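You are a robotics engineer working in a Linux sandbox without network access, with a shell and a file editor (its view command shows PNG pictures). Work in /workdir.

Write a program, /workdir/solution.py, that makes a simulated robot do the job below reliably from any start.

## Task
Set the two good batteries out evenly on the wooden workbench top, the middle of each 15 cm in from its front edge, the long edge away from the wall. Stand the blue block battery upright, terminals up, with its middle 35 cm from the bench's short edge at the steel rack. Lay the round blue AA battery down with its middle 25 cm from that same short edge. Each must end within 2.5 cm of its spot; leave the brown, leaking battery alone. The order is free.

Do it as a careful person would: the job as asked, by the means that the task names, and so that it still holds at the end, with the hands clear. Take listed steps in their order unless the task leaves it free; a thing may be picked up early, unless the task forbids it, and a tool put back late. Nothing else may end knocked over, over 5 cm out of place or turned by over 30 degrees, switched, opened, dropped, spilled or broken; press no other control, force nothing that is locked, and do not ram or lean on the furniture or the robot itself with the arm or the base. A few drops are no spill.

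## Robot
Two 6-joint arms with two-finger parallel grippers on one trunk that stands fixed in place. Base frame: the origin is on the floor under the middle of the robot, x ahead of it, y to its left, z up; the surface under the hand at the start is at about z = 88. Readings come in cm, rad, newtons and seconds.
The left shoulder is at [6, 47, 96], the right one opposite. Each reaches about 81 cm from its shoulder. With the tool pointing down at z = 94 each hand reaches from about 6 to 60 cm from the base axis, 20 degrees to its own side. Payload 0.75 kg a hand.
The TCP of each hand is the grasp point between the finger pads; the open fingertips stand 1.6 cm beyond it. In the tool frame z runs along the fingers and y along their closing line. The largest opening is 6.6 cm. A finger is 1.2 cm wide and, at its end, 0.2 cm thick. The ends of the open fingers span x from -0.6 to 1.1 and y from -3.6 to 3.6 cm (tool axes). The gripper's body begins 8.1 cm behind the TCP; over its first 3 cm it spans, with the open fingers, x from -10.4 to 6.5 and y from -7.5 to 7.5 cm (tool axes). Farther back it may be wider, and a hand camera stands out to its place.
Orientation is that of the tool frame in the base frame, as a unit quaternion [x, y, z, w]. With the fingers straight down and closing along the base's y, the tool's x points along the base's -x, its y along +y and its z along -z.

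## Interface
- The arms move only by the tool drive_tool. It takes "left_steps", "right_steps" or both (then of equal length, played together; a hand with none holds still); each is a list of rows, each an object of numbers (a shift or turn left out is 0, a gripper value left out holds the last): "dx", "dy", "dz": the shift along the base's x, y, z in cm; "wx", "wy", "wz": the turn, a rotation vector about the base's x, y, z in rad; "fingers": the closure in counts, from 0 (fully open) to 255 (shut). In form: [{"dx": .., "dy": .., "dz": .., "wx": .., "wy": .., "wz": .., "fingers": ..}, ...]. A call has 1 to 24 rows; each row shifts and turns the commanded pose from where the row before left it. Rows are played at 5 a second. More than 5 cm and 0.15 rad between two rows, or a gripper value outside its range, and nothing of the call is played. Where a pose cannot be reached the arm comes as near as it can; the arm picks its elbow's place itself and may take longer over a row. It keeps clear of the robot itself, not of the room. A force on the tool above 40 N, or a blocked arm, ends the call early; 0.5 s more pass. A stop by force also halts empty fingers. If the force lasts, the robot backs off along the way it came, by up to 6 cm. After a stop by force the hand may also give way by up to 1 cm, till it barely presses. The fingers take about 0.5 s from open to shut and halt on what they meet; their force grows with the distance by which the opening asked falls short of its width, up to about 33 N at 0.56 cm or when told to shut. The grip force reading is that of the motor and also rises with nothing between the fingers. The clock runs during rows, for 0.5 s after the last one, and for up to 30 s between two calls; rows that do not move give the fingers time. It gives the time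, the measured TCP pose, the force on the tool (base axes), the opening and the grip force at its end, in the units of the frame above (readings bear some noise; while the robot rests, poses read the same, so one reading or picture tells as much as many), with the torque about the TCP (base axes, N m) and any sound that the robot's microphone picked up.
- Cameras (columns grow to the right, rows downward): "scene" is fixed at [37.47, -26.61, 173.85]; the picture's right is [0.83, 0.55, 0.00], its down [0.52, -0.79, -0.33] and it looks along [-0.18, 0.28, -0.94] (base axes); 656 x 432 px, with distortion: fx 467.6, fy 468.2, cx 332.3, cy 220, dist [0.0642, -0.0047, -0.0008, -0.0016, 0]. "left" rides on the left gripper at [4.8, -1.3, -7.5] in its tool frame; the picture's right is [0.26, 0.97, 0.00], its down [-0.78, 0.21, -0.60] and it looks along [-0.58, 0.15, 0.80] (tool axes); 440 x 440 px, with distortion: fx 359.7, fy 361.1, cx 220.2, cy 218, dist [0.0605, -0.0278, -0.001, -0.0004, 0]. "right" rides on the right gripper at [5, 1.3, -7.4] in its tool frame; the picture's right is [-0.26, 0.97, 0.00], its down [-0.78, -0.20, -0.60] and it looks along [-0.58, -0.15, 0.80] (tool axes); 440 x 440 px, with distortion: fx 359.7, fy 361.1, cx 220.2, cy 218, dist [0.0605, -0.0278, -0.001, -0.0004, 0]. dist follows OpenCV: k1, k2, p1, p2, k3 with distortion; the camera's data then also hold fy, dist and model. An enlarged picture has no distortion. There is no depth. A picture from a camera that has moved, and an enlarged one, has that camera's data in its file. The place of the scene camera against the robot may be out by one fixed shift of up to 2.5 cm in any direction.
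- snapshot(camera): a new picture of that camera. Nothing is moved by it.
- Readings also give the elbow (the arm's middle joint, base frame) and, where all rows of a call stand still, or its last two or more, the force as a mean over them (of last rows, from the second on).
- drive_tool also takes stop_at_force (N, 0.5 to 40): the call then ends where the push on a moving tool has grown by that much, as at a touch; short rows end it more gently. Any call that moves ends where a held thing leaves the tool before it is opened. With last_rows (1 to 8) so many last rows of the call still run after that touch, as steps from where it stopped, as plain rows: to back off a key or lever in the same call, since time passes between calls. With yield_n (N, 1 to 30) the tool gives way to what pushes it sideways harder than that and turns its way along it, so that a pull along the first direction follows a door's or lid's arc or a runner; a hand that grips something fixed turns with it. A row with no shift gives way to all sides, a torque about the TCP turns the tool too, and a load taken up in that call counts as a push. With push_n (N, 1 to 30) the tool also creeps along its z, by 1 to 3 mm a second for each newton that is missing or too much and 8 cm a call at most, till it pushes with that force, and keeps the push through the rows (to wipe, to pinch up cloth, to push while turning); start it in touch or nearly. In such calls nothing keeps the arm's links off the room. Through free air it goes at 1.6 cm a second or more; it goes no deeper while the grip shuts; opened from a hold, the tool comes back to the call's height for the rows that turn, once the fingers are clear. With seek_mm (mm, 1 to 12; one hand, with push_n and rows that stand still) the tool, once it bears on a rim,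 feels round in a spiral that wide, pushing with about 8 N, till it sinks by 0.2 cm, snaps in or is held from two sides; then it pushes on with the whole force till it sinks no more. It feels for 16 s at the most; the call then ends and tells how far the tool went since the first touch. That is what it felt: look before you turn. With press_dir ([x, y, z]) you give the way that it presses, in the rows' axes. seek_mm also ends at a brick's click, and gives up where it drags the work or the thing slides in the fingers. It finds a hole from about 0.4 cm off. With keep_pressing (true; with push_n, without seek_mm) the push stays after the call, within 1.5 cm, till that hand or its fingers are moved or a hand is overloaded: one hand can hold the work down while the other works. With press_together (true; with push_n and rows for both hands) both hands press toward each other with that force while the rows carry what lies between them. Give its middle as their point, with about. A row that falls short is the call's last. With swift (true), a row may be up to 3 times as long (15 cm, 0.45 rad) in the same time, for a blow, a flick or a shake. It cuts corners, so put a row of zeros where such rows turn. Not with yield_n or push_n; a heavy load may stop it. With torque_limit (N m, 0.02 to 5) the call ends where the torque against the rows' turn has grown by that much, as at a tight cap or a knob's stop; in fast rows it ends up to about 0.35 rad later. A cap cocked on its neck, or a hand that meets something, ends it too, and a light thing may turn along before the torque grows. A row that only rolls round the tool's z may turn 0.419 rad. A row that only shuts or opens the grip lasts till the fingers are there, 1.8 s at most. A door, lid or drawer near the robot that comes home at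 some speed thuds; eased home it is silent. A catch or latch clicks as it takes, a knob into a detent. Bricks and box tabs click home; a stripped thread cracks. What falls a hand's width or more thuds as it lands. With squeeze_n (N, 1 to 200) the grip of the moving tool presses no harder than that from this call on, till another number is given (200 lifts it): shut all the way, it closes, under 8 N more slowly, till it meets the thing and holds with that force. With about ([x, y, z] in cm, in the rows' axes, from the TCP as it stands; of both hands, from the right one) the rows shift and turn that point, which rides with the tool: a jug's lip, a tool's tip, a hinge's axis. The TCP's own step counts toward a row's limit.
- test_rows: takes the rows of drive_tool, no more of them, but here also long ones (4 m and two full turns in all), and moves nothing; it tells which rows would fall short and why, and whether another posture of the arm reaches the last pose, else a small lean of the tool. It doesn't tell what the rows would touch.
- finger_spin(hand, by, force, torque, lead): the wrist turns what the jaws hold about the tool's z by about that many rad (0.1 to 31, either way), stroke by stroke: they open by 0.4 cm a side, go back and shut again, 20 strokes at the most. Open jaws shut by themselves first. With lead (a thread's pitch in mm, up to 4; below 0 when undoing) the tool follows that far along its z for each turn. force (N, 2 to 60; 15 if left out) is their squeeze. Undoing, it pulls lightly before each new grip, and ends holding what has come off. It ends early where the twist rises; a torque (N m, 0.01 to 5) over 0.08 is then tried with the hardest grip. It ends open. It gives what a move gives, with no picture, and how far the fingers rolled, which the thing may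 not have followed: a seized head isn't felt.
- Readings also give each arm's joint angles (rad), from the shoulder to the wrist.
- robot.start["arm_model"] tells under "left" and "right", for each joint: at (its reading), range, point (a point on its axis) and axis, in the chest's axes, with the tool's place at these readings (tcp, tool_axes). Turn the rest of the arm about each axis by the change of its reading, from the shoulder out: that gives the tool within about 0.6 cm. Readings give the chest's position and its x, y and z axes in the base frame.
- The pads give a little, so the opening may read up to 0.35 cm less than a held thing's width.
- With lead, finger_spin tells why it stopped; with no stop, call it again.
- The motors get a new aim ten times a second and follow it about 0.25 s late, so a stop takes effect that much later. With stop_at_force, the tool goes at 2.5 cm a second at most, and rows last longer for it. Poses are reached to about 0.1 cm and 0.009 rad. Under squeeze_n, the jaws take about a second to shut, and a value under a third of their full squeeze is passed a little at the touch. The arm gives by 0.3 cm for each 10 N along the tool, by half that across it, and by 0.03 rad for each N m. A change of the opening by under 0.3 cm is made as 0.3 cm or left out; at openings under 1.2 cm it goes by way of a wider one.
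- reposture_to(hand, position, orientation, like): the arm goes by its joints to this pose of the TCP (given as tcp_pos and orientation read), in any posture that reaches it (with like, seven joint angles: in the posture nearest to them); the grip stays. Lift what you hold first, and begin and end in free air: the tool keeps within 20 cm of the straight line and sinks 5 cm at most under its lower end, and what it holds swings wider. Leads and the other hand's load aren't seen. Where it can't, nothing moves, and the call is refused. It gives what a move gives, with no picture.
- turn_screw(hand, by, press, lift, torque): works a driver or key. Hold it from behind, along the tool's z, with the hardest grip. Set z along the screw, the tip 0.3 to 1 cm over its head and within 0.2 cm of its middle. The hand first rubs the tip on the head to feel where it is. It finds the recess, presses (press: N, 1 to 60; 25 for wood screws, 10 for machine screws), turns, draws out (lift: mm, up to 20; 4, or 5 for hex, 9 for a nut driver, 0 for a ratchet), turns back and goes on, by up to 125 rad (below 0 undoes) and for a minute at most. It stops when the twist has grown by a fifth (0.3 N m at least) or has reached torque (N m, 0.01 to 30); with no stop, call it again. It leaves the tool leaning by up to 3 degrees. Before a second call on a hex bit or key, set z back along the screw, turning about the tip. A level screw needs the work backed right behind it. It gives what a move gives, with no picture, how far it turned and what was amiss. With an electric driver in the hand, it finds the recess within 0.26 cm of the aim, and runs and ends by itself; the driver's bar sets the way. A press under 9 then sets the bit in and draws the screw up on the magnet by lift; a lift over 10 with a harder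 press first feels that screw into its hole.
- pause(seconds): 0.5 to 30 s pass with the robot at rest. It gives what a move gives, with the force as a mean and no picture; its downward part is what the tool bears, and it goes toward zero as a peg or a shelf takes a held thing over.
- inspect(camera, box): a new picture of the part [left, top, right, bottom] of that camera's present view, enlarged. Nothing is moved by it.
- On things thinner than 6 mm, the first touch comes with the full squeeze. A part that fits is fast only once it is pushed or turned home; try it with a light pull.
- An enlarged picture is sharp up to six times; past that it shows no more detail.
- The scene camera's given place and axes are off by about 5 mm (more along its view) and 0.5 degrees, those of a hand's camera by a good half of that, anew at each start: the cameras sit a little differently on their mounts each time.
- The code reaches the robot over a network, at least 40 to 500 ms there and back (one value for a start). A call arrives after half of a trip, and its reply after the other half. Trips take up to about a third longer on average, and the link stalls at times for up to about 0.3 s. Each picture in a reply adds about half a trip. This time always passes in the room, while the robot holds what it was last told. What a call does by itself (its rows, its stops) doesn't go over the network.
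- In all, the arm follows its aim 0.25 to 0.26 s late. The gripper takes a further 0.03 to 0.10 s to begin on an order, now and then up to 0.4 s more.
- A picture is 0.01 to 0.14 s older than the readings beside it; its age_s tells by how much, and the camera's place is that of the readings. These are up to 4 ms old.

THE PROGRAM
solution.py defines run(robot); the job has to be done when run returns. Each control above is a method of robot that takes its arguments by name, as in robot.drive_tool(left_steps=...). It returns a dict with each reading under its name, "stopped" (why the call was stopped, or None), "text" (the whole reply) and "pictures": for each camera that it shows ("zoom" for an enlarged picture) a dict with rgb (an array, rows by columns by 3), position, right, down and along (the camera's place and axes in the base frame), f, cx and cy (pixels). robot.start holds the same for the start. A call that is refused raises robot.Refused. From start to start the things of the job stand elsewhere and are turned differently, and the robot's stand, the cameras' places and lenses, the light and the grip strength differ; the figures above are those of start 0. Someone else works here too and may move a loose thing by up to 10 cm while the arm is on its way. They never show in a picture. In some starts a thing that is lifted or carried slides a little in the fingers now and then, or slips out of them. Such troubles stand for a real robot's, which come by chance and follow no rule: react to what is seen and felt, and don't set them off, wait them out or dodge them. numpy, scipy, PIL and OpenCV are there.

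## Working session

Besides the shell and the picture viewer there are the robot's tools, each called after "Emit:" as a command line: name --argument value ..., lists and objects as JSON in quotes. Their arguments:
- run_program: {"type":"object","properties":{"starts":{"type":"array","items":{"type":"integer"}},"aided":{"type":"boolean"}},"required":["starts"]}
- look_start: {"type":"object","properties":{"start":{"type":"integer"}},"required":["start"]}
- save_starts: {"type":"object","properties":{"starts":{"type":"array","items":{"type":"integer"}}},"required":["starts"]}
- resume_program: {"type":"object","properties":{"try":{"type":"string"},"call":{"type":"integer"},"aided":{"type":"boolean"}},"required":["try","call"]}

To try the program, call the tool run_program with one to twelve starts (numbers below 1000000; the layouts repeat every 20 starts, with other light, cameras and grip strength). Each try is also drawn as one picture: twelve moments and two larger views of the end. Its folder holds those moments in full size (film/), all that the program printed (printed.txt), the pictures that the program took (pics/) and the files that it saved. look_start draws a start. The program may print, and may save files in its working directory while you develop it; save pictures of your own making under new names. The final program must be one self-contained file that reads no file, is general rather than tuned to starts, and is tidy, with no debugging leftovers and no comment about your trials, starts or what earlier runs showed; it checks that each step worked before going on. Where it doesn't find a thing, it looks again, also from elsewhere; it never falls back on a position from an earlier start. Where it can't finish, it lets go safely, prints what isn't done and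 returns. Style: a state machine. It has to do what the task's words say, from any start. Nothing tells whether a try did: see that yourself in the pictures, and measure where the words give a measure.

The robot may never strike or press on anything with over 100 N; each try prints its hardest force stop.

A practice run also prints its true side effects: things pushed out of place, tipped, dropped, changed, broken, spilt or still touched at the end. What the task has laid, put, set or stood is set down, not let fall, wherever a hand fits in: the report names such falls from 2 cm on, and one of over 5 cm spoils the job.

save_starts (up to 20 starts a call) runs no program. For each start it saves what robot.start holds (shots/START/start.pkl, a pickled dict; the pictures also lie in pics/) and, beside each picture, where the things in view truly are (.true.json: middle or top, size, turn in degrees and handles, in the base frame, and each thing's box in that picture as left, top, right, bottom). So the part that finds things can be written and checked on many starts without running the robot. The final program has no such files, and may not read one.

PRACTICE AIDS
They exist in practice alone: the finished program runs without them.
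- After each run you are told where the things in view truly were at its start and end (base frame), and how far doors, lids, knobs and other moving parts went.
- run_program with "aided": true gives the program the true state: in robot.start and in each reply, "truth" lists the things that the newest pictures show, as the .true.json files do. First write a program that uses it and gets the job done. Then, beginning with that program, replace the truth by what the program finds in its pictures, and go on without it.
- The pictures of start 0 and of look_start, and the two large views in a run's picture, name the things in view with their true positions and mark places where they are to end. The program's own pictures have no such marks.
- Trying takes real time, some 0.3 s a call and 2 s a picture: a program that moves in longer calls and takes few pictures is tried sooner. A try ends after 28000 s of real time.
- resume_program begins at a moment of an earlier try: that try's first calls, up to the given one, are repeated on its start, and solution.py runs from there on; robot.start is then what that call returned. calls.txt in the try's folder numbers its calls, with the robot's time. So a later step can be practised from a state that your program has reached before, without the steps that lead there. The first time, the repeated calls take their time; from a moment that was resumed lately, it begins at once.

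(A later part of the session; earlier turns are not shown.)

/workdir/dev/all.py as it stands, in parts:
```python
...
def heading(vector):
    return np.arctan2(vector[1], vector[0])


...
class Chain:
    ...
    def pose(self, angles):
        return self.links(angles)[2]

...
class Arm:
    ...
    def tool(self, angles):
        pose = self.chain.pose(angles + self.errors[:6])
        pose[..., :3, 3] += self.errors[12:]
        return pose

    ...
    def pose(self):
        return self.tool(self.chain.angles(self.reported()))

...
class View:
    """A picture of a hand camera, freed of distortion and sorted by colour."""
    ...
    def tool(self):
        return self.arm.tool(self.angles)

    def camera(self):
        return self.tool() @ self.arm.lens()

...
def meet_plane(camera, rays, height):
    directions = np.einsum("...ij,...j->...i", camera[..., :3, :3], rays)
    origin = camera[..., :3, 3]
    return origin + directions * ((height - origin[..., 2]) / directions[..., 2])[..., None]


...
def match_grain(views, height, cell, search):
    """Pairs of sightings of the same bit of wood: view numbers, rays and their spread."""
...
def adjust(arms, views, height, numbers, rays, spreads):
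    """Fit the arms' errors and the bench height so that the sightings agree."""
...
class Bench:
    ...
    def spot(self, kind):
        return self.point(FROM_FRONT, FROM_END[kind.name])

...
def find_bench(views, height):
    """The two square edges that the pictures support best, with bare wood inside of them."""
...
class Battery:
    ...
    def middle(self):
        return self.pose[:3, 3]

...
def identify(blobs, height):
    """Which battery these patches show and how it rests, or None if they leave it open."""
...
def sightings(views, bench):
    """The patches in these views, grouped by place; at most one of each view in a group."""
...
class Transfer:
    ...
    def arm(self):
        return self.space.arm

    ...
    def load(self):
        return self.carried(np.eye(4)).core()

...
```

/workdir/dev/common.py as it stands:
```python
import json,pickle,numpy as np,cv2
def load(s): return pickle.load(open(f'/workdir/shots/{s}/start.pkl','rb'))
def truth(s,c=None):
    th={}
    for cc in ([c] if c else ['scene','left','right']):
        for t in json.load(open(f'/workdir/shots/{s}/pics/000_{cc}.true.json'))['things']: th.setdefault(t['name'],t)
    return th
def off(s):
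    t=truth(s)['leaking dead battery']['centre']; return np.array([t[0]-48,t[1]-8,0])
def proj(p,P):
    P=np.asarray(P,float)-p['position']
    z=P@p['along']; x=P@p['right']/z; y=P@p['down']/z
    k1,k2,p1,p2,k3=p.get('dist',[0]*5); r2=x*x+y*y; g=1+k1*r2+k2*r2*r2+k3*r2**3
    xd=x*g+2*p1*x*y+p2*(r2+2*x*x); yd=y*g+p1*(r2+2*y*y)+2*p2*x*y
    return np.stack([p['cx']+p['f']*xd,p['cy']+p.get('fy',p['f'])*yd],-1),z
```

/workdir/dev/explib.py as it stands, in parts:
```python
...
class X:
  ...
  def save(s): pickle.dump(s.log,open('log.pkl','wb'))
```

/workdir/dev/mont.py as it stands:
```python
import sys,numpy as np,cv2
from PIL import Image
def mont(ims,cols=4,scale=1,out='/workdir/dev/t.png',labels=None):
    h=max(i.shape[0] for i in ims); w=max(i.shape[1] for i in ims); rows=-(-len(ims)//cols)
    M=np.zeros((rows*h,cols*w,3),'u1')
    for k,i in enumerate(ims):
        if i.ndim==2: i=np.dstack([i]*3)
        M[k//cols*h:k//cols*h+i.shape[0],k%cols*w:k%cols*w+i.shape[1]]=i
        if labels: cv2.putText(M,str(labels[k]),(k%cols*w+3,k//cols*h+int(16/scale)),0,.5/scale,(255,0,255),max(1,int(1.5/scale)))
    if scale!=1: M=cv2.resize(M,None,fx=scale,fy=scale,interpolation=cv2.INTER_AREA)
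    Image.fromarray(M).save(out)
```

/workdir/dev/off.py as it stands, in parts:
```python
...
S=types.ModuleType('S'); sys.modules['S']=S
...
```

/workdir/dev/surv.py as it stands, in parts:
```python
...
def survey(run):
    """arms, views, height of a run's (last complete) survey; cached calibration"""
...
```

```bash
cd /workdir && sed -n 1000,1440p solution.py
```

```text
    """The pose drawn back along the fingers until their tips are clear of the battery."""
    rise = battery.middle[2] + battery.half_height + HOVER + TIP_LENGTH - pose[..., 2, 3]
    return shifted(pose, pose[..., :3, 2] * (rise / pose[..., 2, 2])[..., None])


def effort(space, poses, battery, opening):
    """What speaks against coming down to these poses; infinite where it cannot be done."""
    high = over(poses, battery)
    gap = np.min([space.clearance(poses, opening, tips_on_bench=True),
                  space.clearance(shifted(poses, CARRY * UP), opening),
                  space.clearance(high, FULL_OPENING)], axis=0)
    angles = space.arm.angles(poses)
    margin = space.arm.chain.margin(np.array([angles, space.arm.angles(high)])).min(0)
    lean = np.arccos(np.clip(-poses[:, 2, 2], -1, 1))
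    cost = (3.0 * lean + 1.5 * (2.5 - gap).clip(0) ** 2 + 10 * (0.3 - margin).clip(0)
            + 0.3 * np.abs(angles[:, 5]) + 3.0 * (0.8 - angles[:, 2]).clip(0))
    return np.where((gap > 0.3) & (margin > 0.05), cost, np.inf)


def grips(space, battery):
    """The hand poses that can take the battery across its length: width, lean, pose and cost."""
    for axis, side, lean in itertools.product({0, 1} - {battery.rest_axis}, (1, -1), LEANS):
        width = 2 * battery.kind.half_sizes[axis]
        pose = grip_pose(battery, heading(battery.pose[:3, axis]) + side * np.pi / 2, lean)
        cost = effort(space, pose[None], battery, width + 2 * FINGER_GAP)[0] + 0.6 * width
        repeats = sum((np.abs(pose - tried) < [0.1, 0.1, 0.1, 1.0]).all()
                      for tried in space.arm.tried_grips)
        if np.isfinite(cost):
            yield width, lean, pose, cost + 2.0 * repeats


def transfers(spaces, battery, spots, wanted):
    """The ways to bring a battery to one of the spots so that wanted(battery) holds, best first."""
    found = []
    for space in spaces:
        for (width, lean, grip, grip_cost), pitch, spot in itertools.product(
                grips(space, battery), (0.0, np.pi / 2, -np.pi / 2), spots):
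            held = np.linalg.inv(grip) @ battery.pose
            releases = hand_pose(np.zeros(3), YAWS, lean + pitch)
            turned = Battery(battery.kind, releases[0] @ held)
            if abs(lean + pitch) > LEANS.max() + 0.01 or not wanted(turned):
                continue
            middle = spot + turned.half_height * UP
            releases = shifted(releases, middle - (releases @ held)[:, :3, 3])
            goals = [Battery(battery.kind, pose) for pose in releases @ held]
            twist = np.abs(space.arm.angles(releases)[:, 5] - space.arm.angles(grip)[5])
            costs = (grip_cost + 0.5 * twist
                     + effort(space, releases, goals[0], width + 2 * FINGER_GAP))
            found += [Transfer(space, width, battery, grip, goals[k], releases[k], costs[k])
                      for k in np.flatnonzero(np.isfinite(costs) & space.has_room(goals))]
    return sorted(found, key=lambda transfer: transfer.cost)


def direct_transfer(spaces, battery, spots):
    """The best way to put the battery on one of the spots the right way up, or None."""
    options = transfers(spaces, battery, spots, lambda goal: goal.right_way_up)
    return next(filter(Transfer.has_way, options[:20]), None)


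def relay_transfer(spaces, battery, stopovers, spot):
    """A way to put the battery where a second grip can finish the job, or None."""
    options = {}
    for option in transfers(spaces, battery, stopovers, lambda goal: goal.pose[2, 2] > -0.5):
        outcome = np.r_[option.goal.middle, 1.2 * option.goal.pose[:3, 2]].round()
        options.setdefault(tuple(outcome), option)
    pairs = [(first, direct_transfer(spaces, first.goal, [spot]))
             for first in list(options.values())[:40] if first.has_way()]
    pairs = [(first, first.cost + second.cost) for first, second in pairs if second]
    return min(pairs, key=lambda pair: pair[1], default=[None])[0]


def viewpoints(space, target, distance):
    """Clear poses from which the hand camera looks at a point, the handiest first."""
    arm = space.arm
    turns = np.concatenate([hand_pose(np.zeros(3), YAWS, lean)
                            for lean in np.radians([0, -15, 15, 30])])
    cameras = turns @ arm.lens()
    poses = shifted(turns, target - distance * cameras[:, :3, 2] - cameras[:, :3, 3])
    gap = space.travel_clearance(poses, FULL_OPENING)
    angles = arm.angles(poses)
    cost = (np.linalg.norm(angles - arm.angles(arm.pose()), axis=1) + 0.5 * np.abs(angles[:, 5])
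            + 2.0 * np.arccos(np.clip(-poses[:, 2, 2], -1, 1)) + (space.AMPLE - gap))
    usable = (gap > 2.0) & (arm.chain.margin(angles) > 0.1)
    return [poses[k] for k in np.argsort(cost) if usable[k]]


def bearing_between(pose, other):
    """The angle between the directions that the camera faces at two hand poses."""
    return abs(np.angle(np.exp(1j * (heading(pose[:3, 1]) - heading(other[:3, 1])))))


# ------------------------------------------------------------------- the job

MOST_STEPS = 250
MOST_TROUBLES = 10
MOST_GRIPS = 10


class State(enum.Enum):
    SURVEY = enum.auto()
    CHOOSE = enum.auto()
    FIND = enum.auto()
    PLAN = enum.auto()
    APPROACH = enum.auto()
    GRIP = enum.auto()
    LIFT = enum.auto()
    CARRY = enum.auto()
    SET_DOWN = enum.auto()
    CHECK = enum.auto()
    RECOVER = enum.auto()
    END = enum.auto()


class Job:
    """The state machine: each state's method does one step, checks it and names the next."""

    def __init__(self, robot):
        self.arms = [Arm(robot, side) for side in ("right", "left")]
        self.busy_arm = None            # the arm that is away from its rest
        self.bench = self.clutter = self.red_points = None
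        self.kind = self.transfer = None
        self.last_seen = {}             # kind: Battery
        self.settled = set()            # the kinds measured in their place
        self.dropped = set()            # the kinds that slipped out and are yet to be set down
        self.troubles, self.grips, self.doubts = Counter(), Counter(), Counter()    # by kind
        self.failures = Counter()       # by state

    def run(self):
        state = State.SURVEY
        for _ in range(MOST_STEPS):
            if state is State.END:
                break
            try:
                state = getattr(self, state.name.lower())()
            except FAULTS as trouble:
                print(f"{state.name}: {trouble}")
                self.troubles[self.kind] += 1
                self.failures[state] += 1
                vital = state in (State.SURVEY, State.CHECK, State.RECOVER)
                state = State.END if vital and self.failures[state] >= 3 else State.RECOVER
        self.finish()

    def finish(self):
        """Let go, take the hands away and say what is done and what is not."""
        try:
            self.free_hand()
            self.rest()
        except FAULTS as trouble:
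            print(f"The hands are not at rest: {trouble}")
        for kind in KINDS:
            print(f"The {kind.name} is {'' if kind in self.settled else 'NOT '}in its place.")

    # ---- states

    def survey(self):
        """Look the bench over; calibrate the arms, find the edges and the obstacles."""
        offset = self.failures[State.SURVEY] * np.array([-1.5, 0.0, 1.0])
        for arm in self.arms:
            arm.errors = np.zeros_like(arm.errors)
            arm.set_opening(FULL_OPENING)
            first = shifted(SURVEY[arm.side][0], offset)
            arm.nudge(np.array([min(first[0, 3] - arm.pose()[0, 3], 0.0), 0.0, 0.0]))
            arm.move(first)
        views = []
        for arm in self.arms:
            for pose in SURVEY[arm.side] + [REST[arm.side]]:
                arm.move(shifted(pose, offset))
                views.append(arm.look())
            learn_camera(arm, views)
        bench = find_bench(views, calibrate(self.arms, views))
        self.red_points, self.clutter = red_things(views, bench.height), Clutter(bench)
        self.bench = bench
        for view in views:
            self.clutter.add(view)
        self.recognise(views)
        return State.CHOOSE

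    def choose(self):
        """Take on the next battery; one that keeps giving trouble lets the other go first."""
        to_do = [kind for kind in KINDS if kind not in self.settled
                 and self.troubles[kind] < MOST_TROUBLES and self.grips[kind] < MOST_GRIPS]
        if not to_do:
            return State.CHECK
        self.kind = min(to_do, key=lambda kind: self.troubles[kind] // 3)
        return State.FIND

    def find(self):
        """Measure the battery from close by; search the bench if it is not where it was."""
        for place in self.places_to_search():
            battery = self.examine(place)
            if battery is None:
                continue
            if self.in_place(battery):
                self.settled.add(self.kind)
                return State.CHOOSE
            return State.PLAN if self.grips[self.kind] < MOST_GRIPS else State.CHOOSE
        self.troubles[self.kind] += MOST_TROUBLES // 2 - 1
        raise Trouble(f"the {self.kind.name} is nowhere to be seen")

    def plan(self):
        """Go straight to the spot or right beside it, else by way of a stopover."""
        battery, spot = self.last_seen[self.kind], self.bench.spot(self.kind)
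        spaces = [self.space(arm, without=self.kind) for arm in self.arms]
        stopovers = [spot] + [self.bench.point(9.0, from_end) for from_end in (20.0, 35.0, 50.0)]
        beside = spot + 0.7 * GOOD_ENOUGH * np.c_[DIRECTIONS[::4], np.zeros(6)]
        transfer = (direct_transfer(spaces, battery, [spot])
                    or direct_transfer(spaces, battery, beside)
                    or relay_transfer(spaces, battery, stopovers, spot))
        if transfer is None:
            raise Trouble(f"no hand can bring the {self.kind.name} to its spot")
        self.transfer = transfer
        transfer.arm.tried_grips.append(transfer.grip)
        return State.APPROACH

    def approach(self):
        """Hover over the battery and make sure that it is still there."""
        transfer, battery = self.transfer, self.transfer.battery
        self.travel(transfer.arm, over(transfer.grip, battery))
        seen = found_again(battery, self.only(self.kind, self.look(transfer.arm)), self.bench)
        if seen is None:
            raise Trouble(f"the {self.kind.name} is not where it was")
        shift = seen.middle - battery.middle
        self.transfer = replace(transfer, grip=shifted(transfer.grip, shift),
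                                battery=Battery(self.kind, shifted(battery.pose, shift)))
        return State.GRIP

    def grip(self):
        """Come down around the battery, see it between the fingers, close and feel its width."""
        transfer, arm = self.transfer, self.transfer.arm
        self.grips[self.kind] += 1
        arm.set_opening(transfer.opening)
        if arm.lower(transfer.grip) and arm.pose()[2, 3] > transfer.grip[2, 3] + 0.6:
            raise Trouble("the fingers met something on the way down")
        if not blue_between_fingers(arm.look()).any():
            raise Trouble(f"the {self.kind.name} is not between the fingers")
        arm.set_opening(0.0)
        self.transfer = replace(transfer, grip=arm.pose())
        self.check_hold()
        return State.LIFT

    def lift(self):
        """Raise the battery only a little, so that a slip means a short fall."""
        arm = self.transfer.arm
        arm.move(shifted(self.transfer.grip, CARRY * UP), pace=0.4)
        self.follow_slide()
        for _ in range(2):
            lack = CARRY - SAG - self.transfer.height(arm.pose())
            if lack > 0.4:
                arm.nudge(lack * UP, pace=0.4)
        return State.CARRY

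    def carry(self):
        """Bring the battery over its goal, and see how it sits in the fingers there."""
        transfer, arm = self.transfer, self.transfer.arm
        self.travel(arm, shifted(transfer.release, CARRY * UP), transfer.load())
        self.follow_slide()
        return State.SET_DOWN

    def set_down(self):
        """Lower the battery until the bench bears it, and only then let go."""
        arm = self.transfer.arm
        for _ in range(3):
            if not arm.lower(self.transfer.release, beyond=2.0):
                raise Trouble("the bench is not felt")
            if not self.follow_slide():
                break
        self.last_seen[self.kind] = self.transfer.goal
        self.let_go()
        self.withdraw()
        return State.FIND

    def check(self):
        """With both hands at rest, see that the batteries are still where they were measured."""
        self.rest()
        views = [self.look(arm) for arm in self.arms]
        gone = {kind for kind in self.settled if self.doubts[kind] < 2 and not any(
            found_again(self.last_seen[kind], self.only(kind, view), self.bench) for view in views)}
        self.settled -= gone
        self.doubts.update(gone)
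        return State.CHOOSE if gone else State.END

    def recover(self):
        """After a trouble, free the hand and begin anew with a look."""
        if self.bench is None:
            return State.SURVEY
        self.free_hand()
        return State.CHOOSE

    # ---- seeing

    def look(self, arm):
        view = arm.look()
        self.clutter.add(view)
        return view

    def only(self, kind, view):
        """The view without the other battery, once that is in its place."""
        for other in self.settled - {kind}:
            view = view.without(self.last_seen[other].corners())
        return view

    def recognise(self, views):
        """The batteries that at least two of these views show alike."""
        groups = [blobs[:4] for blobs in sightings(views, self.bench) if len(blobs) >= 2]
        batteries = list(filter(None, (identify(blobs, self.bench.height) for blobs in groups)))
        seen = {battery.kind: battery for battery in sorted(batteries, key=lambda b: -b.misfit)
                if battery.kind not in self.settled}
        self.last_seen.update(seen)
        return seen

    def places_to_search(self):
        """Where the battery was last, then all over the bench's front, the nearest first."""
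        places = [self.bench.point(from_front, from_end)
                  for from_front in (8, 26) for from_end in range(8, 80, 16)]
        if self.kind not in self.last_seen:
            return places
        last = self.last_seen[self.kind].middle
        return [last] + sorted(places, key=lambda place: np.linalg.norm(place - last))

    def examine(self, place):
        """Look at a place from several sides, following up any blue patch near it."""
        target = np.r_[place[:2], self.bench.height + 1.5]
        others = [battery for kind, battery in self.last_seen.items() if kind is not self.kind]
        views = []
        for _ in range(5):
            arm, pose = self.next_viewpoint(target, views[-2:])
            if arm is None:
                break
            self.travel(arm, pose)
            views.append(self.only(self.kind, self.look(arm)))
            if self.kind in self.recognise(views[-2:]):
                return self.last_seen[self.kind]
            leads = [blob.place for blob in blue_blobs(views[-1], self.bench)
                     if all(other.distance(blob.place) > 2.0 for other in others)]
            if leads:
                target = min(leads, key=lambda lead: np.linalg.norm(lead - target))
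            elif len(views) >= 2:
                break
        return None

    def next_viewpoint(self, target, earlier):
        """An arm and its pose to see the target from another side than the earlier views."""
        arms = sorted(self.arms, key=lambda arm: np.linalg.norm(arm.chain.shoulder - target)
                      - 15.0 * (arm is self.busy_arm))
        for apart, arm, distance in itertools.product((0.9, 0.5), arms, (22.0, 28.0, 36.0)):
            for pose in viewpoints(self.space(arm), target, distance):
                if all(bearing_between(pose, view.tool()) > apart for view in earlier):
                    return arm, pose
        return None, None

    def in_place(self, battery):
        """Whether it was set down well on its spot; after many grips, less is asked."""
        kind = battery.kind
        limit = GOOD_ENOUGH if self.grips[kind] < 4 else TOLERANCE - 0.8
        set_down = kind not in self.dropped or self.grips[kind] >= MOST_GRIPS
        return set_down and battery.right_way_up and battery.distance(self.bench.spot(kind)) < limit

    def check_hold(self):
        if abs(self.transfer.arm.read("width") + PAD_GIVE - self.transfer.width) > 0.45:
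            raise Trouble(f"the hand does not hold the {self.kind.name}")

    def follow_slide(self):
        """Check the hold; if the battery slid in the fingers, adapt the transfer and say so."""
        self.check_hold()
        view = self.only(self.kind, self.transfer.arm.look())
        slid = slid_in_hand(self.transfer.carried(view.tool()), view)
        if slid is not None:
            print(f"The {self.kind.name} slid in the fingers.")
            self.transfer = self.transfer.regripped(slid, view.tool())
        return slid is not None

    # ---- moving

    def space(self, arm, without=None):
        """The obstacles for an arm, with the other arm at its rest."""
        clutter, points = self.clutter.points(), [self.red_points]
        for kind, battery in self.last_seen.items():
            inside = np.abs(apply(np.linalg.inv(battery.pose), clutter)) < kind.half_sizes + 0.9
            clutter = clutter[~inside.all(1)]
            if kind is not without:
                corners = battery.corners()
                points.append(np.linspace(corners[::2], corners[1::2], 5).reshape(-1, 3))
        other = next(other for other in self.arms if other is not arm)
        middles, radii = spheres(other, REST[other.side], FULL_OPENING)
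        points += [middles + step * radii[:, None] for step in np.r_[np.eye(3), -np.eye(3)]]
        return Space(arm, self.bench.height, np.vstack(points + [clutter]))

    def travel(self, arm, pose, load=None):
        if self.busy_arm is not arm:
            self.rest()
        self.busy_arm = arm
        space = self.space(arm, without=None if load is None else self.kind)
        stops = space.route(arm.pose(), pose, arm.read("width"), load)
        if stops is None:
            raise Trouble(f"the {arm.side} arm has no clear way")
        for stop in stops:
            arm.move(stop, pace=1.0 if load is None else 0.6)

    def rest(self):
        if self.busy_arm is not None:
            self.travel(self.busy_arm, REST[self.busy_arm.side])
            self.busy_arm = None

    def let_go(self):
        """Open only a little at first, so that nothing tips or rolls away."""
        arm = self.transfer.arm
        arm.set_opening(min(arm.read("width") + 0.7, FULL_OPENING))
        arm.set_opening(max(arm.read("width"), self.transfer.opening))
        self.dropped.discard(self.kind)

    def withdraw(self):
        """Rise until the fingertips are clear of the battery, then open fully."""
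        arm = self.transfer.arm
        tallest = 2 * self.kind.half_sizes[2 if self.kind.stands else 0]
        level = self.bench.height + tallest + HOVER + TIP_LENGTH + SAG
        arm.nudge(max(level - arm.pose()[2, 3], 0.0) * UP, pace=0.5)
        arm.set_opening(FULL_OPENING)

    def free_hand(self):
        """If a hand is in the middle of a transfer, set down what it holds and withdraw it."""
        arm = self.busy_arm
        if arm is None or self.transfer is None or arm.read("width") > FULL_OPENING - 0.3:
            return
        if arm.gripping:
            arm.set_opening(0.0)
            below = shifted(arm.pose(), -self.transfer.height(arm.pose()) * UP)
            self.last_seen[self.kind] = self.transfer.carried(below)
            if arm.read("width") > 0.8:
                arm.lower(below, beyond=2.0)
                self.let_go()
            else:
                self.dropped.add(self.kind)
        self.withdraw()


def run(robot):
    Job(robot).run()
```

View /workdir/runs/018_start7003/film.png

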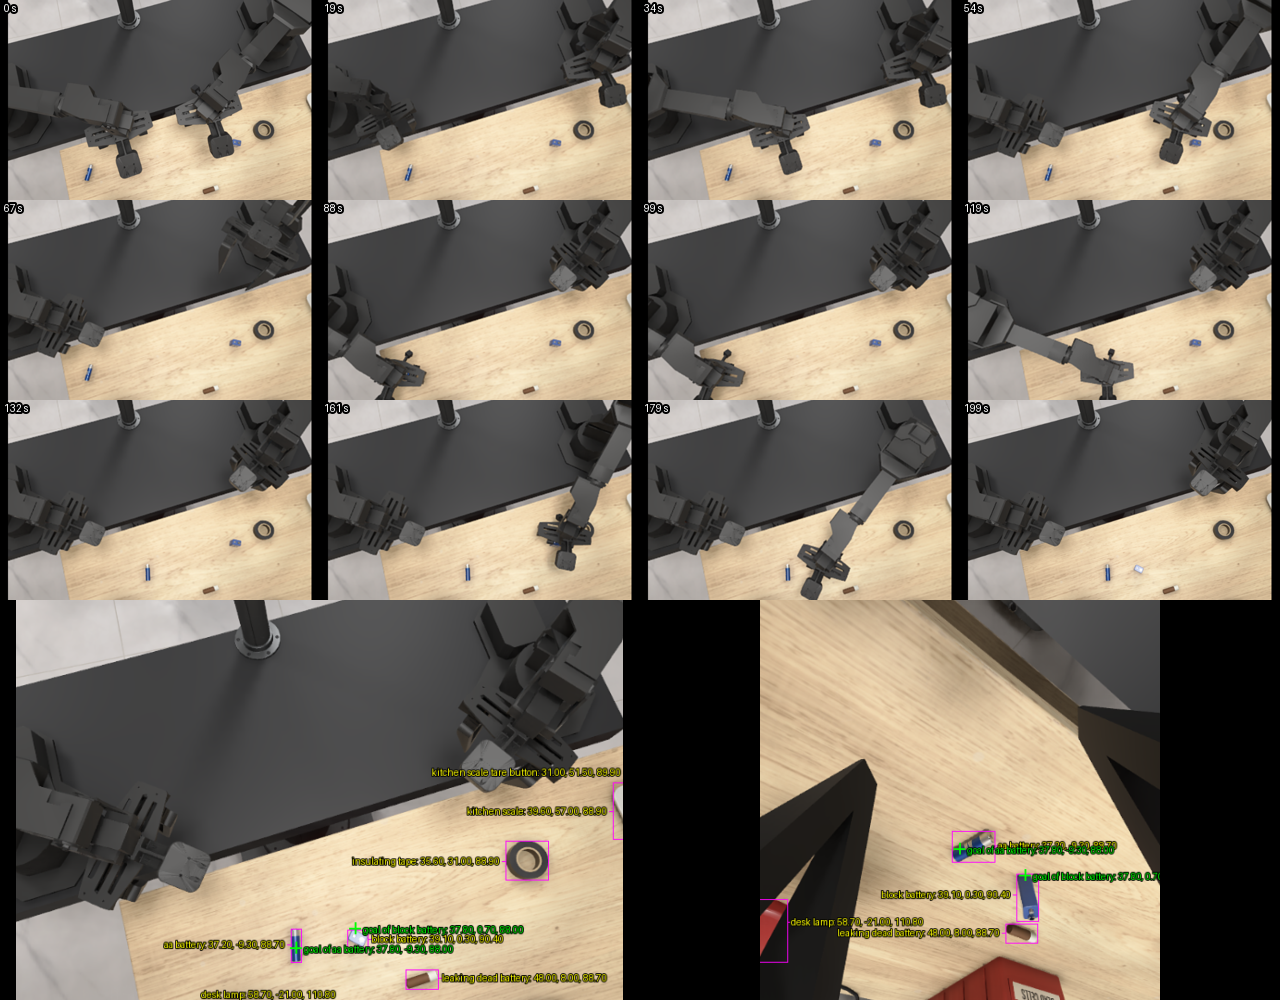

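```bash
cd /workdir && python -c "
from PIL import Image, ImageDraw
n=['107_left','117_left','121_left','123_left','134_left','141_left','143_left','145_right','146_left']
W=Image.new('RGB',(440*3,440*3))
for i,k in enumerate(n):
    im=Image.open(f'runs/018_start7003/pics/{k}.png').convert('RGB'); ImageDraw.Draw(im).text((5,5),k,fill=(255,0,0)); W.paste(im,(440*(i%3),440*(i//3)))
W.save('/tmp/m7003.png')"; cat dev/surv.py; ls dev
```

```text
from off import *
import json,cv2
from PIL import Image
def survey(run):
    """arms, views, height of a run's (last complete) survey; cached calibration"""
    d=f'/workdir/runs/{run}'; s=int(run.split('start')[-1])
    if os.path.exists(d+'/log.pkl'):
        job,L,view,txt=replay(run)
        pics=[int(x) for x in re.findall(r'  pic (\d+)',txt.split('\nbench')[0])][-19:]
        return job.arms,[view(i) for i in pics],job.bench.height
    start=pickle.load(open(f'/workdir/shots/{s}/start.pkl','rb'))
    arms={h:S.Arm(types.SimpleNamespace(start=start),h) for h in('right','left')}
    views=[]
    for f in [f for f in sorted(glob.glob(d+'/pics/*.json')) if '/000_' not in f][:19]:
        p=json.load(open(f)); p['rgb']=np.array(Image.open(f[:-4]+'png').convert('RGB'))
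        views.append(S.View(arms[f[:-5].split('_')[-1]],p))
    arms=list(arms.values())
    for a in arms: S.learn_camera(a,views)
    c=f'/workdir/dev/cal_{run}.pkl'
    if not os.path.exists(c):
        h=S.calibrate(arms,views); pickle.dump((h,[a.errors for a in arms]),open(c,'wb'))
    h,e=pickle.load(open(c,'rb'))
    for a,x in zip(arms,e): a.errors=x
    return arms,views,h
if __name__=='__main__':
    arms,views,h=survey(sys.argv[1]); b=S.find_bench(views,h); print(h,b.pose[:3,3],np.degrees(S.heading(b.pose[:3,0])))
    print([v.camera()[0,3].round(1) for v in views])
    top=S.TopView(h,0.1); ev=S.edge_evidence(views,top,0)
    ims=[v.rgb.clip(0,255).astype('u1') for v in views]
    mont(ims,7,0.45,labels=range(19))
    a=np.array(Image.open('t.png')); e=np.dstack([(ev[:330]*90).clip(0,255).astype('u1')]*3)
    M=np.zeros((a.shape[0]+330,a.shape[1],3),'u1'); M[:a.shape[0]]=a; M[a.shape[0]:,:1000]=e; Image.fromarray(M).save('t.png')
a1.py
a2.py
a3.py
a4.py
a5.py
all.py
build.sh
cal0.py
cal1.py
cal2.py
cal_0.pkl
cal_012_start1020.pkl
cal_012_start1021.pkl
cal_012_start1022.pkl
cal_012_start1023.pkl
cal_012_start1024.pkl
cal_012_start1025.pkl
cal_012_start1026.pkl
cal_012_start1027.pkl
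cal_012_start1028.pkl
cal_012_start1029.pkl
cal_012_start1030.pkl
cal_012_start1031.pkl
cal_1.pkl
cal_10.pkl
cal_13.pkl
cal_16.pkl
cal_18.pkl
cal_2.pkl
cal_3.pkl
cal_5.pkl
cal_7.pkl
cal_8.pkl
cal_9.pkl
callib.py
common.py
devtail.py
e1.py
e2.py
e3.py
e4.py
e5.py
e6.py
e7.py
ed.py
explib.py
faults.py
final.py
final_v1.py
final_v2.py
held.pkl
m0.png
m1.png
m2.png
m3.png
mont.py
ms_003_start0_right.pkl
ms_004_start8_left.pkl
ms_004_start8_right.pkl
off.py
pics.py
runsum.py
summ.py
surv.py
survey_exp.py
t.png
t1.py
t10.py
t11.py
t12.py
t13.py
t14.py
t15.png
t15.py
t16.py
t17.py
t18.png
t18.py
t19.py
t2.py
t20.py
t3.py
t4.py
t5.py
t6.py
t7.py
t8.py
t9.py
x_0_0.pkl
x_0_11.pkl
x_8_0.pkl
x_8_11.pkl
```

View /tmp/m7003.png

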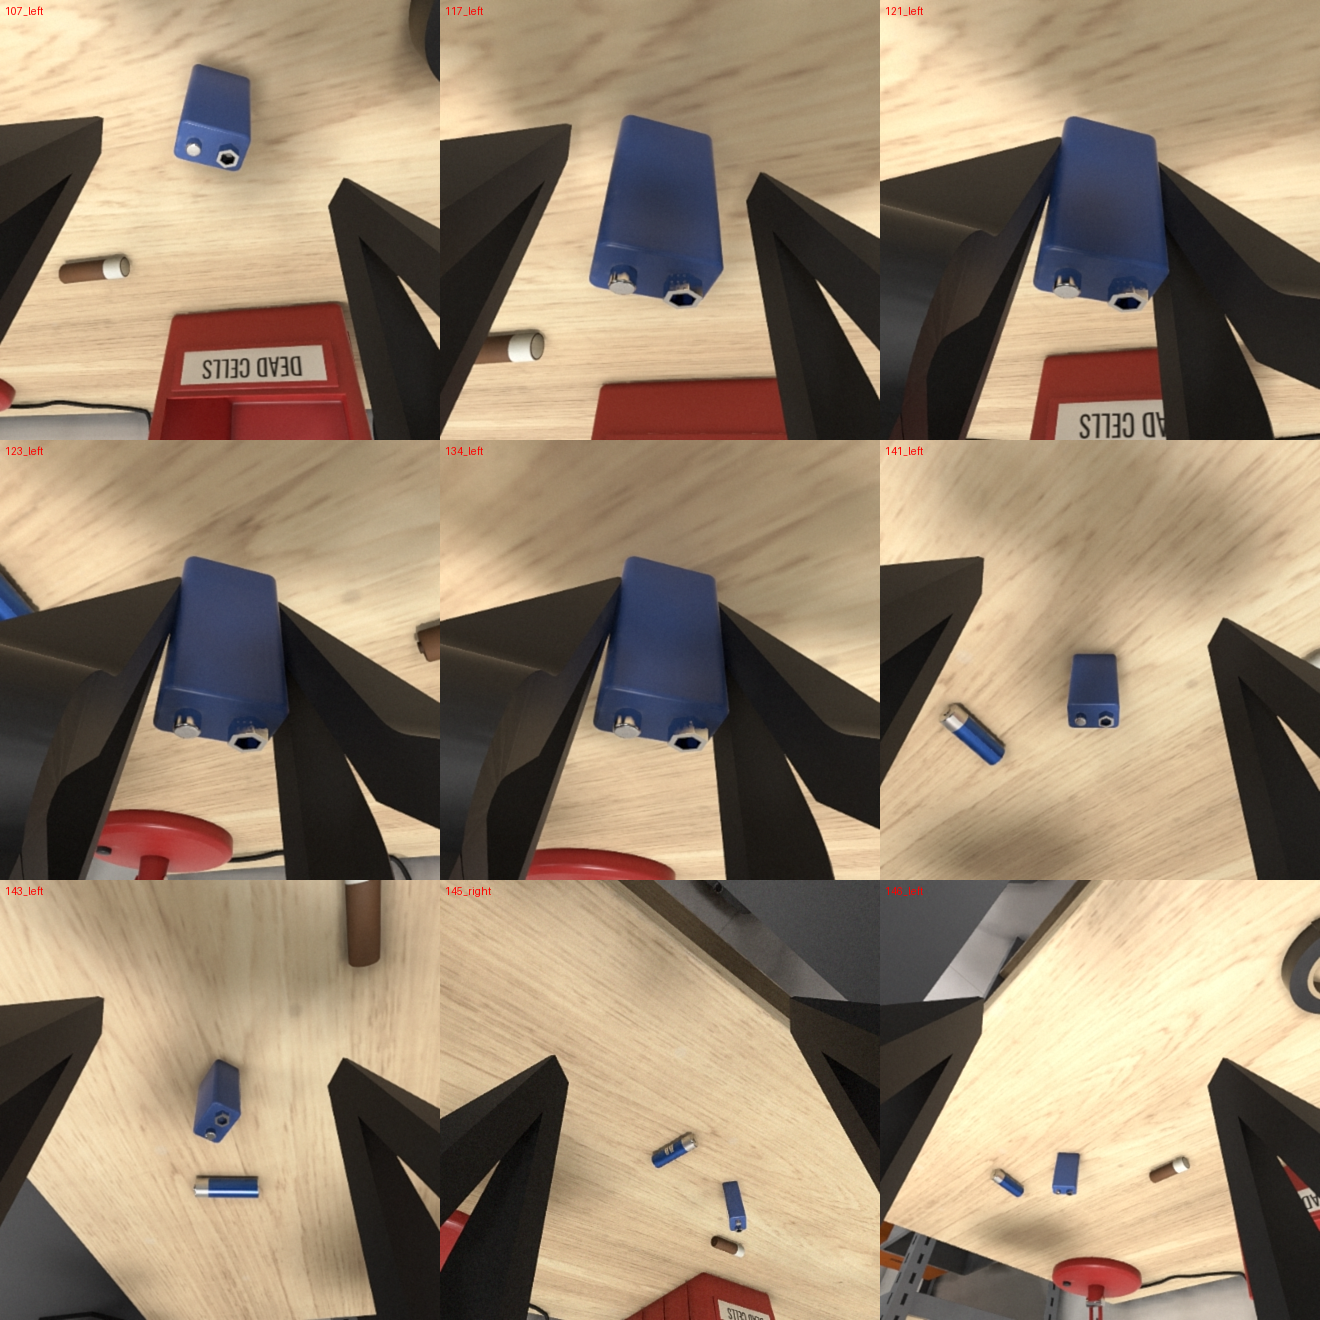

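Emit:
save_starts --starts '[7003]'

```text
shots/7003: start.pkl, pics/000_scene.true.json, pics/000_right.true.json, pics/000_left.true.json
```

```bash
cd /workdir/dev && cat off.py | head -60; cat > t21.py <<'E'
from surv import *
run='018_start7003'
arms,views,h=survey(run); b=S.find_bench(views,h)
print(h,b.pose[:3,3],np.degrees(S.heading(b.pose[:3,0])), [b.spot(k).round(2) for k in S.KINDS])
for a in arms: print(a.side,np.degrees(a.errors[:9]).round(2),a.errors[9:].round(2))
A={a.side:a for a in arms}
def V(n):
    f=f'/workdir/runs/{run}/pics/{n}.json'; p=json.load(open(f)); p['rgb']=np.array(Image.open(f[:-4]+'png').convert('RGB'))
    return S.View(A[n.split('_')[1]],p)
for ns in (['096_right','098_right'],['102_left','104_left'],['141_left','143_left'],['145_right','146_left']):
    vs=[V(n) for n in ns]
    for g in S.sightings(vs,b):
        r=S.identify(g,h)
        print(ns,len(g),r and (r.kind.name,r.middle.round(2),round(r.misfit,3)))
for n in ('117_left','121_left','123_left','134_left'): print(n,V(n).tool()[:3,3].round(2))
E
python t21.py
```

```text
import sys,glob,pickle,types,time,numpy as np,os
from common import truth,off
from mont import mont
np.set_printoptions(precision=2,suppress=True,linewidth=220)
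S=types.ModuleType('S'); sys.modules['S']=S
exec(compile(''.join(open(f).read() for f in sorted(glob.glob('/workdir/parts/p*.py'))),'/workdir/dev/all.py','exec'),S.__dict__)
open('/workdir/dev/all.py','w').write(''.join(open(f).read() for f in sorted(glob.glob('/workdir/parts/p*.py'))))
def session(run):
    L=pickle.load(open(f'/workdir/runs/{run}/log.pkl','rb'))
    rob=types.SimpleNamespace(start=L[0]); arms={h:S.Arm(rob,h) for h in('right','left')}
    views=[S.View(arms[c],p) for r in L[1:] for c,p in r['pictures'].items() if c!='scene']
    return L,arms,views
STARTS=[0,1,2,3,5,7,8,9,10,13,16,18]
def calibrated(s):
    L,arms,views=session(f'006_start{s}')
    h,e=pickle.load(open(f'cal_{s}.pkl','rb'))
    for k in arms: arms[k].errors=e[k]; S.learn_camera(arms[k],views)
    return L,arms,views,h
S.DEBUG=lambda *a:None
import re
def replay(run):
    D=pickle.load(open(f'/workdir/runs/{run}/log.pkl','rb')); L=D['log']
    job=S.Job(types.SimpleNamespace(start=L[0][2])); job.bench=S.Bench(D['bench'])
    for a,e,m in zip(job.arms,D['errors'],D['masks']): a.errors=e; a.finger_mask=m
    arms={a.side:a for a in job.arms}
    def view(i): c=L[i][1]['camera']; return S.View(arms[c],L[i][2]['pictures'][c])
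    txt=open(f'/workdir/runs/{run}/dbg.txt').read()
    vs=[view(int(x)) for x in re.findall(r'  pic (\d+)',txt.split('\nbench')[0])[-19:]]
    for a in job.arms: S.learn_camera(a,vs)
    return job,L,view,open(f'/workdir/runs/{run}/dbg.txt').read()
88.04341009819267 [ 22.47 -34.72  88.04] -1.049999999999967 [array([ 37.92, -10.  ,  88.04]), array([38.11,  0.  , 88.04])]
right [ 0.   -0.17  0.11 -3.84  0.01 -0.89 -0.1   0.2   0.17] [-0.31 -0.14 -0.03 -0.   -0.   -0.02]
left [ 0.   -0.31 -0.3  -1.43  2.47  3.34  0.07  0.14  0.17] [ 0.05 -0.1   0.06  0.    0.    0.02]
['096_right', '098_right'] 2 ('AA battery', array([ 37.94, -10.25,  88.76]), 0.011)
['096_right', '098_right'] 1 ('block battery', array([38.26, 19.74, 90.44]), 0.022)
['102_left', '104_left'] 2 ('block battery', array([36.  , 19.87, 90.44]), 0.038)
['102_left', '104_left'] 1 ('AA battery', array([36.  , -9.77, 88.76]), 0.026)
['141_left', '143_left'] 2 ('block battery', array([38.12, -0.06, 90.44]), 0.039)
['141_left', '143_left'] 2 ('AA battery', array([35.99, -9.7 , 88.76]), 0.053)
['145_right', '146_left'] 2 None
['145_right', '146_left'] 2 None
117_left [35.95 19.93 90.56]
121_left [35.54 20.21 93.38]
123_left [38.14  0.42 94.35]
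134_left [38.06 -0.06 90.47]
```

```bash
cd /workdir/dev && cat > t22.py <<'E'
from surv import *
run=sys.argv[1]
arms,views,h=survey(run)
for a in arms: a.errors=np.zeros(15)
height=88.0
side=np.array([v.arm.side=='left' for v in views])
for cell,search in ((0.16,5.0),(0.1,1.2)):
    numbers,rays,spreads=S.match_grain(views,height,cell,search)
    cross=side[numbers[::2]]!=side[numbers[1::2]]
    def gaps():
        cams=np.array([v.camera() for v in views]); sp=S.meet_plane(cams[numbers],rays,height)[:,:2]
        g=sp[::2]-sp[1::2]; g*=np.where(side[numbers[::2]],1,-1)[:,None]; return g,sp[::2]
    g0,sp=gaps()
    height,agree=S.adjust(arms,views,height,numbers,rays,spreads)
    g1,_=gaps()
    print(cell,len(spreads),'cross',cross.sum(),'agree',agree.mean().round(2),'cross agree',agree[cross].sum(), 'h',height)
    if cross.any():
        print(' before',np.percentile(g0[cross],[10,50,90],axis=0).T.ravel(),' after',np.percentile(g1[cross],[10,50,90],axis=0).T.ravel())
    for a in arms: print(' ',a.side,np.degrees(a.errors[:9]).round(2),a.errors[9:].round(2))
E
python t22.py 018_start7003
```

```text
0.16 775 cross 93 agree 0.85 cross agree 0 h 88.0592202029743
 before [ 0.33  2.83  3.95 -2.98 -1.9  -0.39]  after [-4.44 -1.93 -1.73  0.23  0.41  1.84]
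  right [ 0.04 -0.18  0.08 -3.84  0.03 -0.88 -0.09  0.17  0.15] [-0.29 -0.13 -0.06 -0.    0.   -0.01]
  left [ 0.04 -0.28 -0.28 -1.41  2.4   3.37  0.13  0.12  0.16] [ 0.06 -0.06  0.05  0.   -0.    0.01]
0.1 753 cross 1 agree 1.0 cross agree 0 h 88.04341009819267
 before [-1.12 -1.12 -1.12 -0.12 -0.12 -0.12]  after [-1.22 -1.22 -1.22 -0.07 -0.07 -0.07]
  right [ 0.   -0.17  0.11 -3.84  0.01 -0.89 -0.1   0.2   0.17] [-0.31 -0.14 -0.03 -0.   -0.   -0.02]
  left [ 0.   -0.31 -0.3  -1.43  2.47  3.34  0.07  0.14  0.17] [ 0.05 -0.1   0.06  0.    0.    0.02]
```

Emit:
save_starts --starts '[7000,7001,7002,7004,7005,7006,7007,7008,7009]'

```text
shots/7000: start.pkl, pics/000_scene.true.json, pics/000_right.true.json, pics/000_left.true.json
shots/7001: start.pkl, pics/000_scene.true.json, pics/000_right.true.json, pics/000_left.true.json
shots/7002: start.pkl, pics/000_scene.true.json, pics/000_right.true.json, pics/000_left.true.json
shots/7004: start.pkl, pics/000_scene.true.json, pics/000_right.true.json, pics/000_left.true.json
shots/7005: start.pkl, pics/000_scene.true.json, pics/000_right.true.json, pics/000_left.true.json
shots/7006: start.pkl, pics/000_scene.true.json, pics/000_right.true.json, pics/000_left.true.json
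shots/7007: start.pkl, pics/000_scene.true.json, pics/000_right.true.json, pics/000_left.true.json
shots/7008: start.pkl, pics/000_scene.true.json, pics/000_right.true.json, pics/000_left.true.json
shots/7009: start.pkl, pics/000_scene.true.json, pics/000_right.true.json, pics/000_left.true.json
```

```bash
cd /workdir && ls shots | tr '\n' ' '; echo; ls runs | tr '\n' ' '; echo; grep -n "def adjust" parts/*.py; cat dev/common.py; cat dev/final.py; nproc
```

```text
0 1 10 1020 1021 1022 1023 1024 1025 1026 1027 1028 1029 1030 1031 11 12 13 14 15 16 17 18 19 2 2000 2001 2002 2003 2004 2005 2006 2007 2008 2009 2010 2011 2012 2013 2014 2015 2016 2017 2018 2019 3 3100 3101 3102 3103 3104 3105 3106 3107 3108 3109 3110 3111 3112 3113 3114 3115 3116 3117 3118 3119 4 5 54200 54201 54202 54203 54204 54205 54206 54207 54208 54209 54210 54211 54212 54213 54214 54215 54216 54217 54218 54219 6 7 7000 7001 7002 7003 7004 7005 7006 7007 7008 7009 8 9 
002_start7 003_start0 003_start8 004_start8 005_start0 006_start0 006_start1 006_start10 006_start13 006_start16 006_start18 006_start2 006_start3 006_start5 006_start7 006_start8 006_start9 007_start0 007_start13 007_start7 008_start1 008_start10 008_start11 008_start12 008_start2 008_start3 008_start4 008_start5 008_start6 008_start7 008_start8 008_start9 009_start1 009_start14 009_start15 009_start16 009_start17 009_start18 009_start19 009_start4 009_start8 009_start9 010_start0 010_start10 010_start11 010_start2 010_start3 010_start5 010_start6 010_start7 011_start1 011_start10 011_start11 011_start12 011_start13 011_start15 011_start17 011_start18 011_start4 011_start5 011_start6 011_start8 012_start1020 012_start1021 012_start1022 012_start1023 012_start1024 012_start1025 012_start1026 012_start1027 012_start1028 012_start1029 012_start1030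 012_start1031 017_start2004 017_start2005 017_start2006 017_start2010 017_start2014 017_start2015 017_start54200 017_start54212 018_start1028 018_start2005 018_start7000 018_start7001 018_start7002 018_start7003 018_start7004 018_start7005 018_start7006 018_start7007 018_start7008 018_start7009 
parts/p5_cal.py:63:def adjust(arms, views, height, numbers, rays, spreads):
import json,pickle,numpy as np,cv2
def load(s): return pickle.load(open(f'/workdir/shots/{s}/start.pkl','rb'))
def truth(s,c=None):
    th={}
    for cc in ([c] if c else ['scene','left','right']):
        for t in json.load(open(f'/workdir/shots/{s}/pics/000_{cc}.true.json'))['things']: th.setdefault(t['name'],t)
    return th
def off(s):
    t=truth(s)['leaking dead battery']['centre']; return np.array([t[0]-48,t[1]-8,0])
def proj(p,P):
    P=np.asarray(P,float)-p['position']
    z=P@p['along']; x=P@p['right']/z; y=P@p['down']/z
    k1,k2,p1,p2,k3=p.get('dist',[0]*5); r2=x*x+y*y; g=1+k1*r2+k2*r2*r2+k3*r2**3
    xd=x*g+2*p1*x*y+p2*(r2+2*x*x); yd=y*g+p1*(r2+2*y*y)+2*p2*x*y
    return np.stack([p['cx']+p['f']*xd,p['cy']+p.get('fy',p['f'])*yd],-1),z
import glob,re,ast,builtins
src=''.join(open(f).read() for f in sorted(glob.glob('/workdir/parts/p*.py')))
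src='\n'.join(l for l in src.split('\n') if not l.strip().startswith('DEBUG('))
src=re.sub(r'\n{4,}','\n\n\n',src).rstrip()+'\n'
assert 'DEBUG' not in src
open('/workdir/solution.py','w').write(src)
tree=ast.parse(src)
loads={n.id for n in ast.walk(tree) if isinstance(n,ast.Name) and isinstance(n.ctx,ast.Load)}|{n.attr for n in ast.walk(tree) if isinstance(n,ast.Attribute) and isinstance(n.ctx,ast.Load)}
defs={n.name for n in ast.walk(tree) if isinstance(n,(ast.FunctionDef,ast.ClassDef))}|{n.id for n in ast.walk(tree) if isinstance(n,ast.Name) and isinstance(n.ctx,ast.Store)}|{n.attr for n in ast.walk(tree) if isinstance(n,ast.Attribute) and isinstance(n.ctx,ast.Store)}|{(a.asname or a.name) for n in ast.walk(tree) if isinstance(n,(ast.Import,ast.ImportFrom)) for a in n.names}
args={a.arg for n in ast.walk(tree) if isinstance(n,ast.arguments) for a in n.args}|{n.name for n in ast.walk(tree) if isinstance(n,ast.ExceptHandler)}
print('unused',sorted(defs-loads))
print('undefined',sorted({n.id for n in ast.walk(tree) if isinstance(n,ast.Name)}-defs-args-set(dir(builtins))))
for f in ast.walk(tree):
    if isinstance(f,ast.FunctionDef):
        ld={n.id for n in ast.walk(f) if isinstance(n,ast.Name) and isinstance(n.ctx,ast.Load)}
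        st={n.id for n in ast.walk(f) if isinstance(n,ast.Name) and isinstance(n.ctx,ast.Store)}|{a.arg for a in f.args.args}
        if st-ld-{'_','self'}: print('unused local',f.name,st-ld-{'_','self'})
for i,l in enumerate(src.split('\n'),1):
    if len(l)>100: print(i,len(l),l)
print(src.count('\n'),'lines')
2
```

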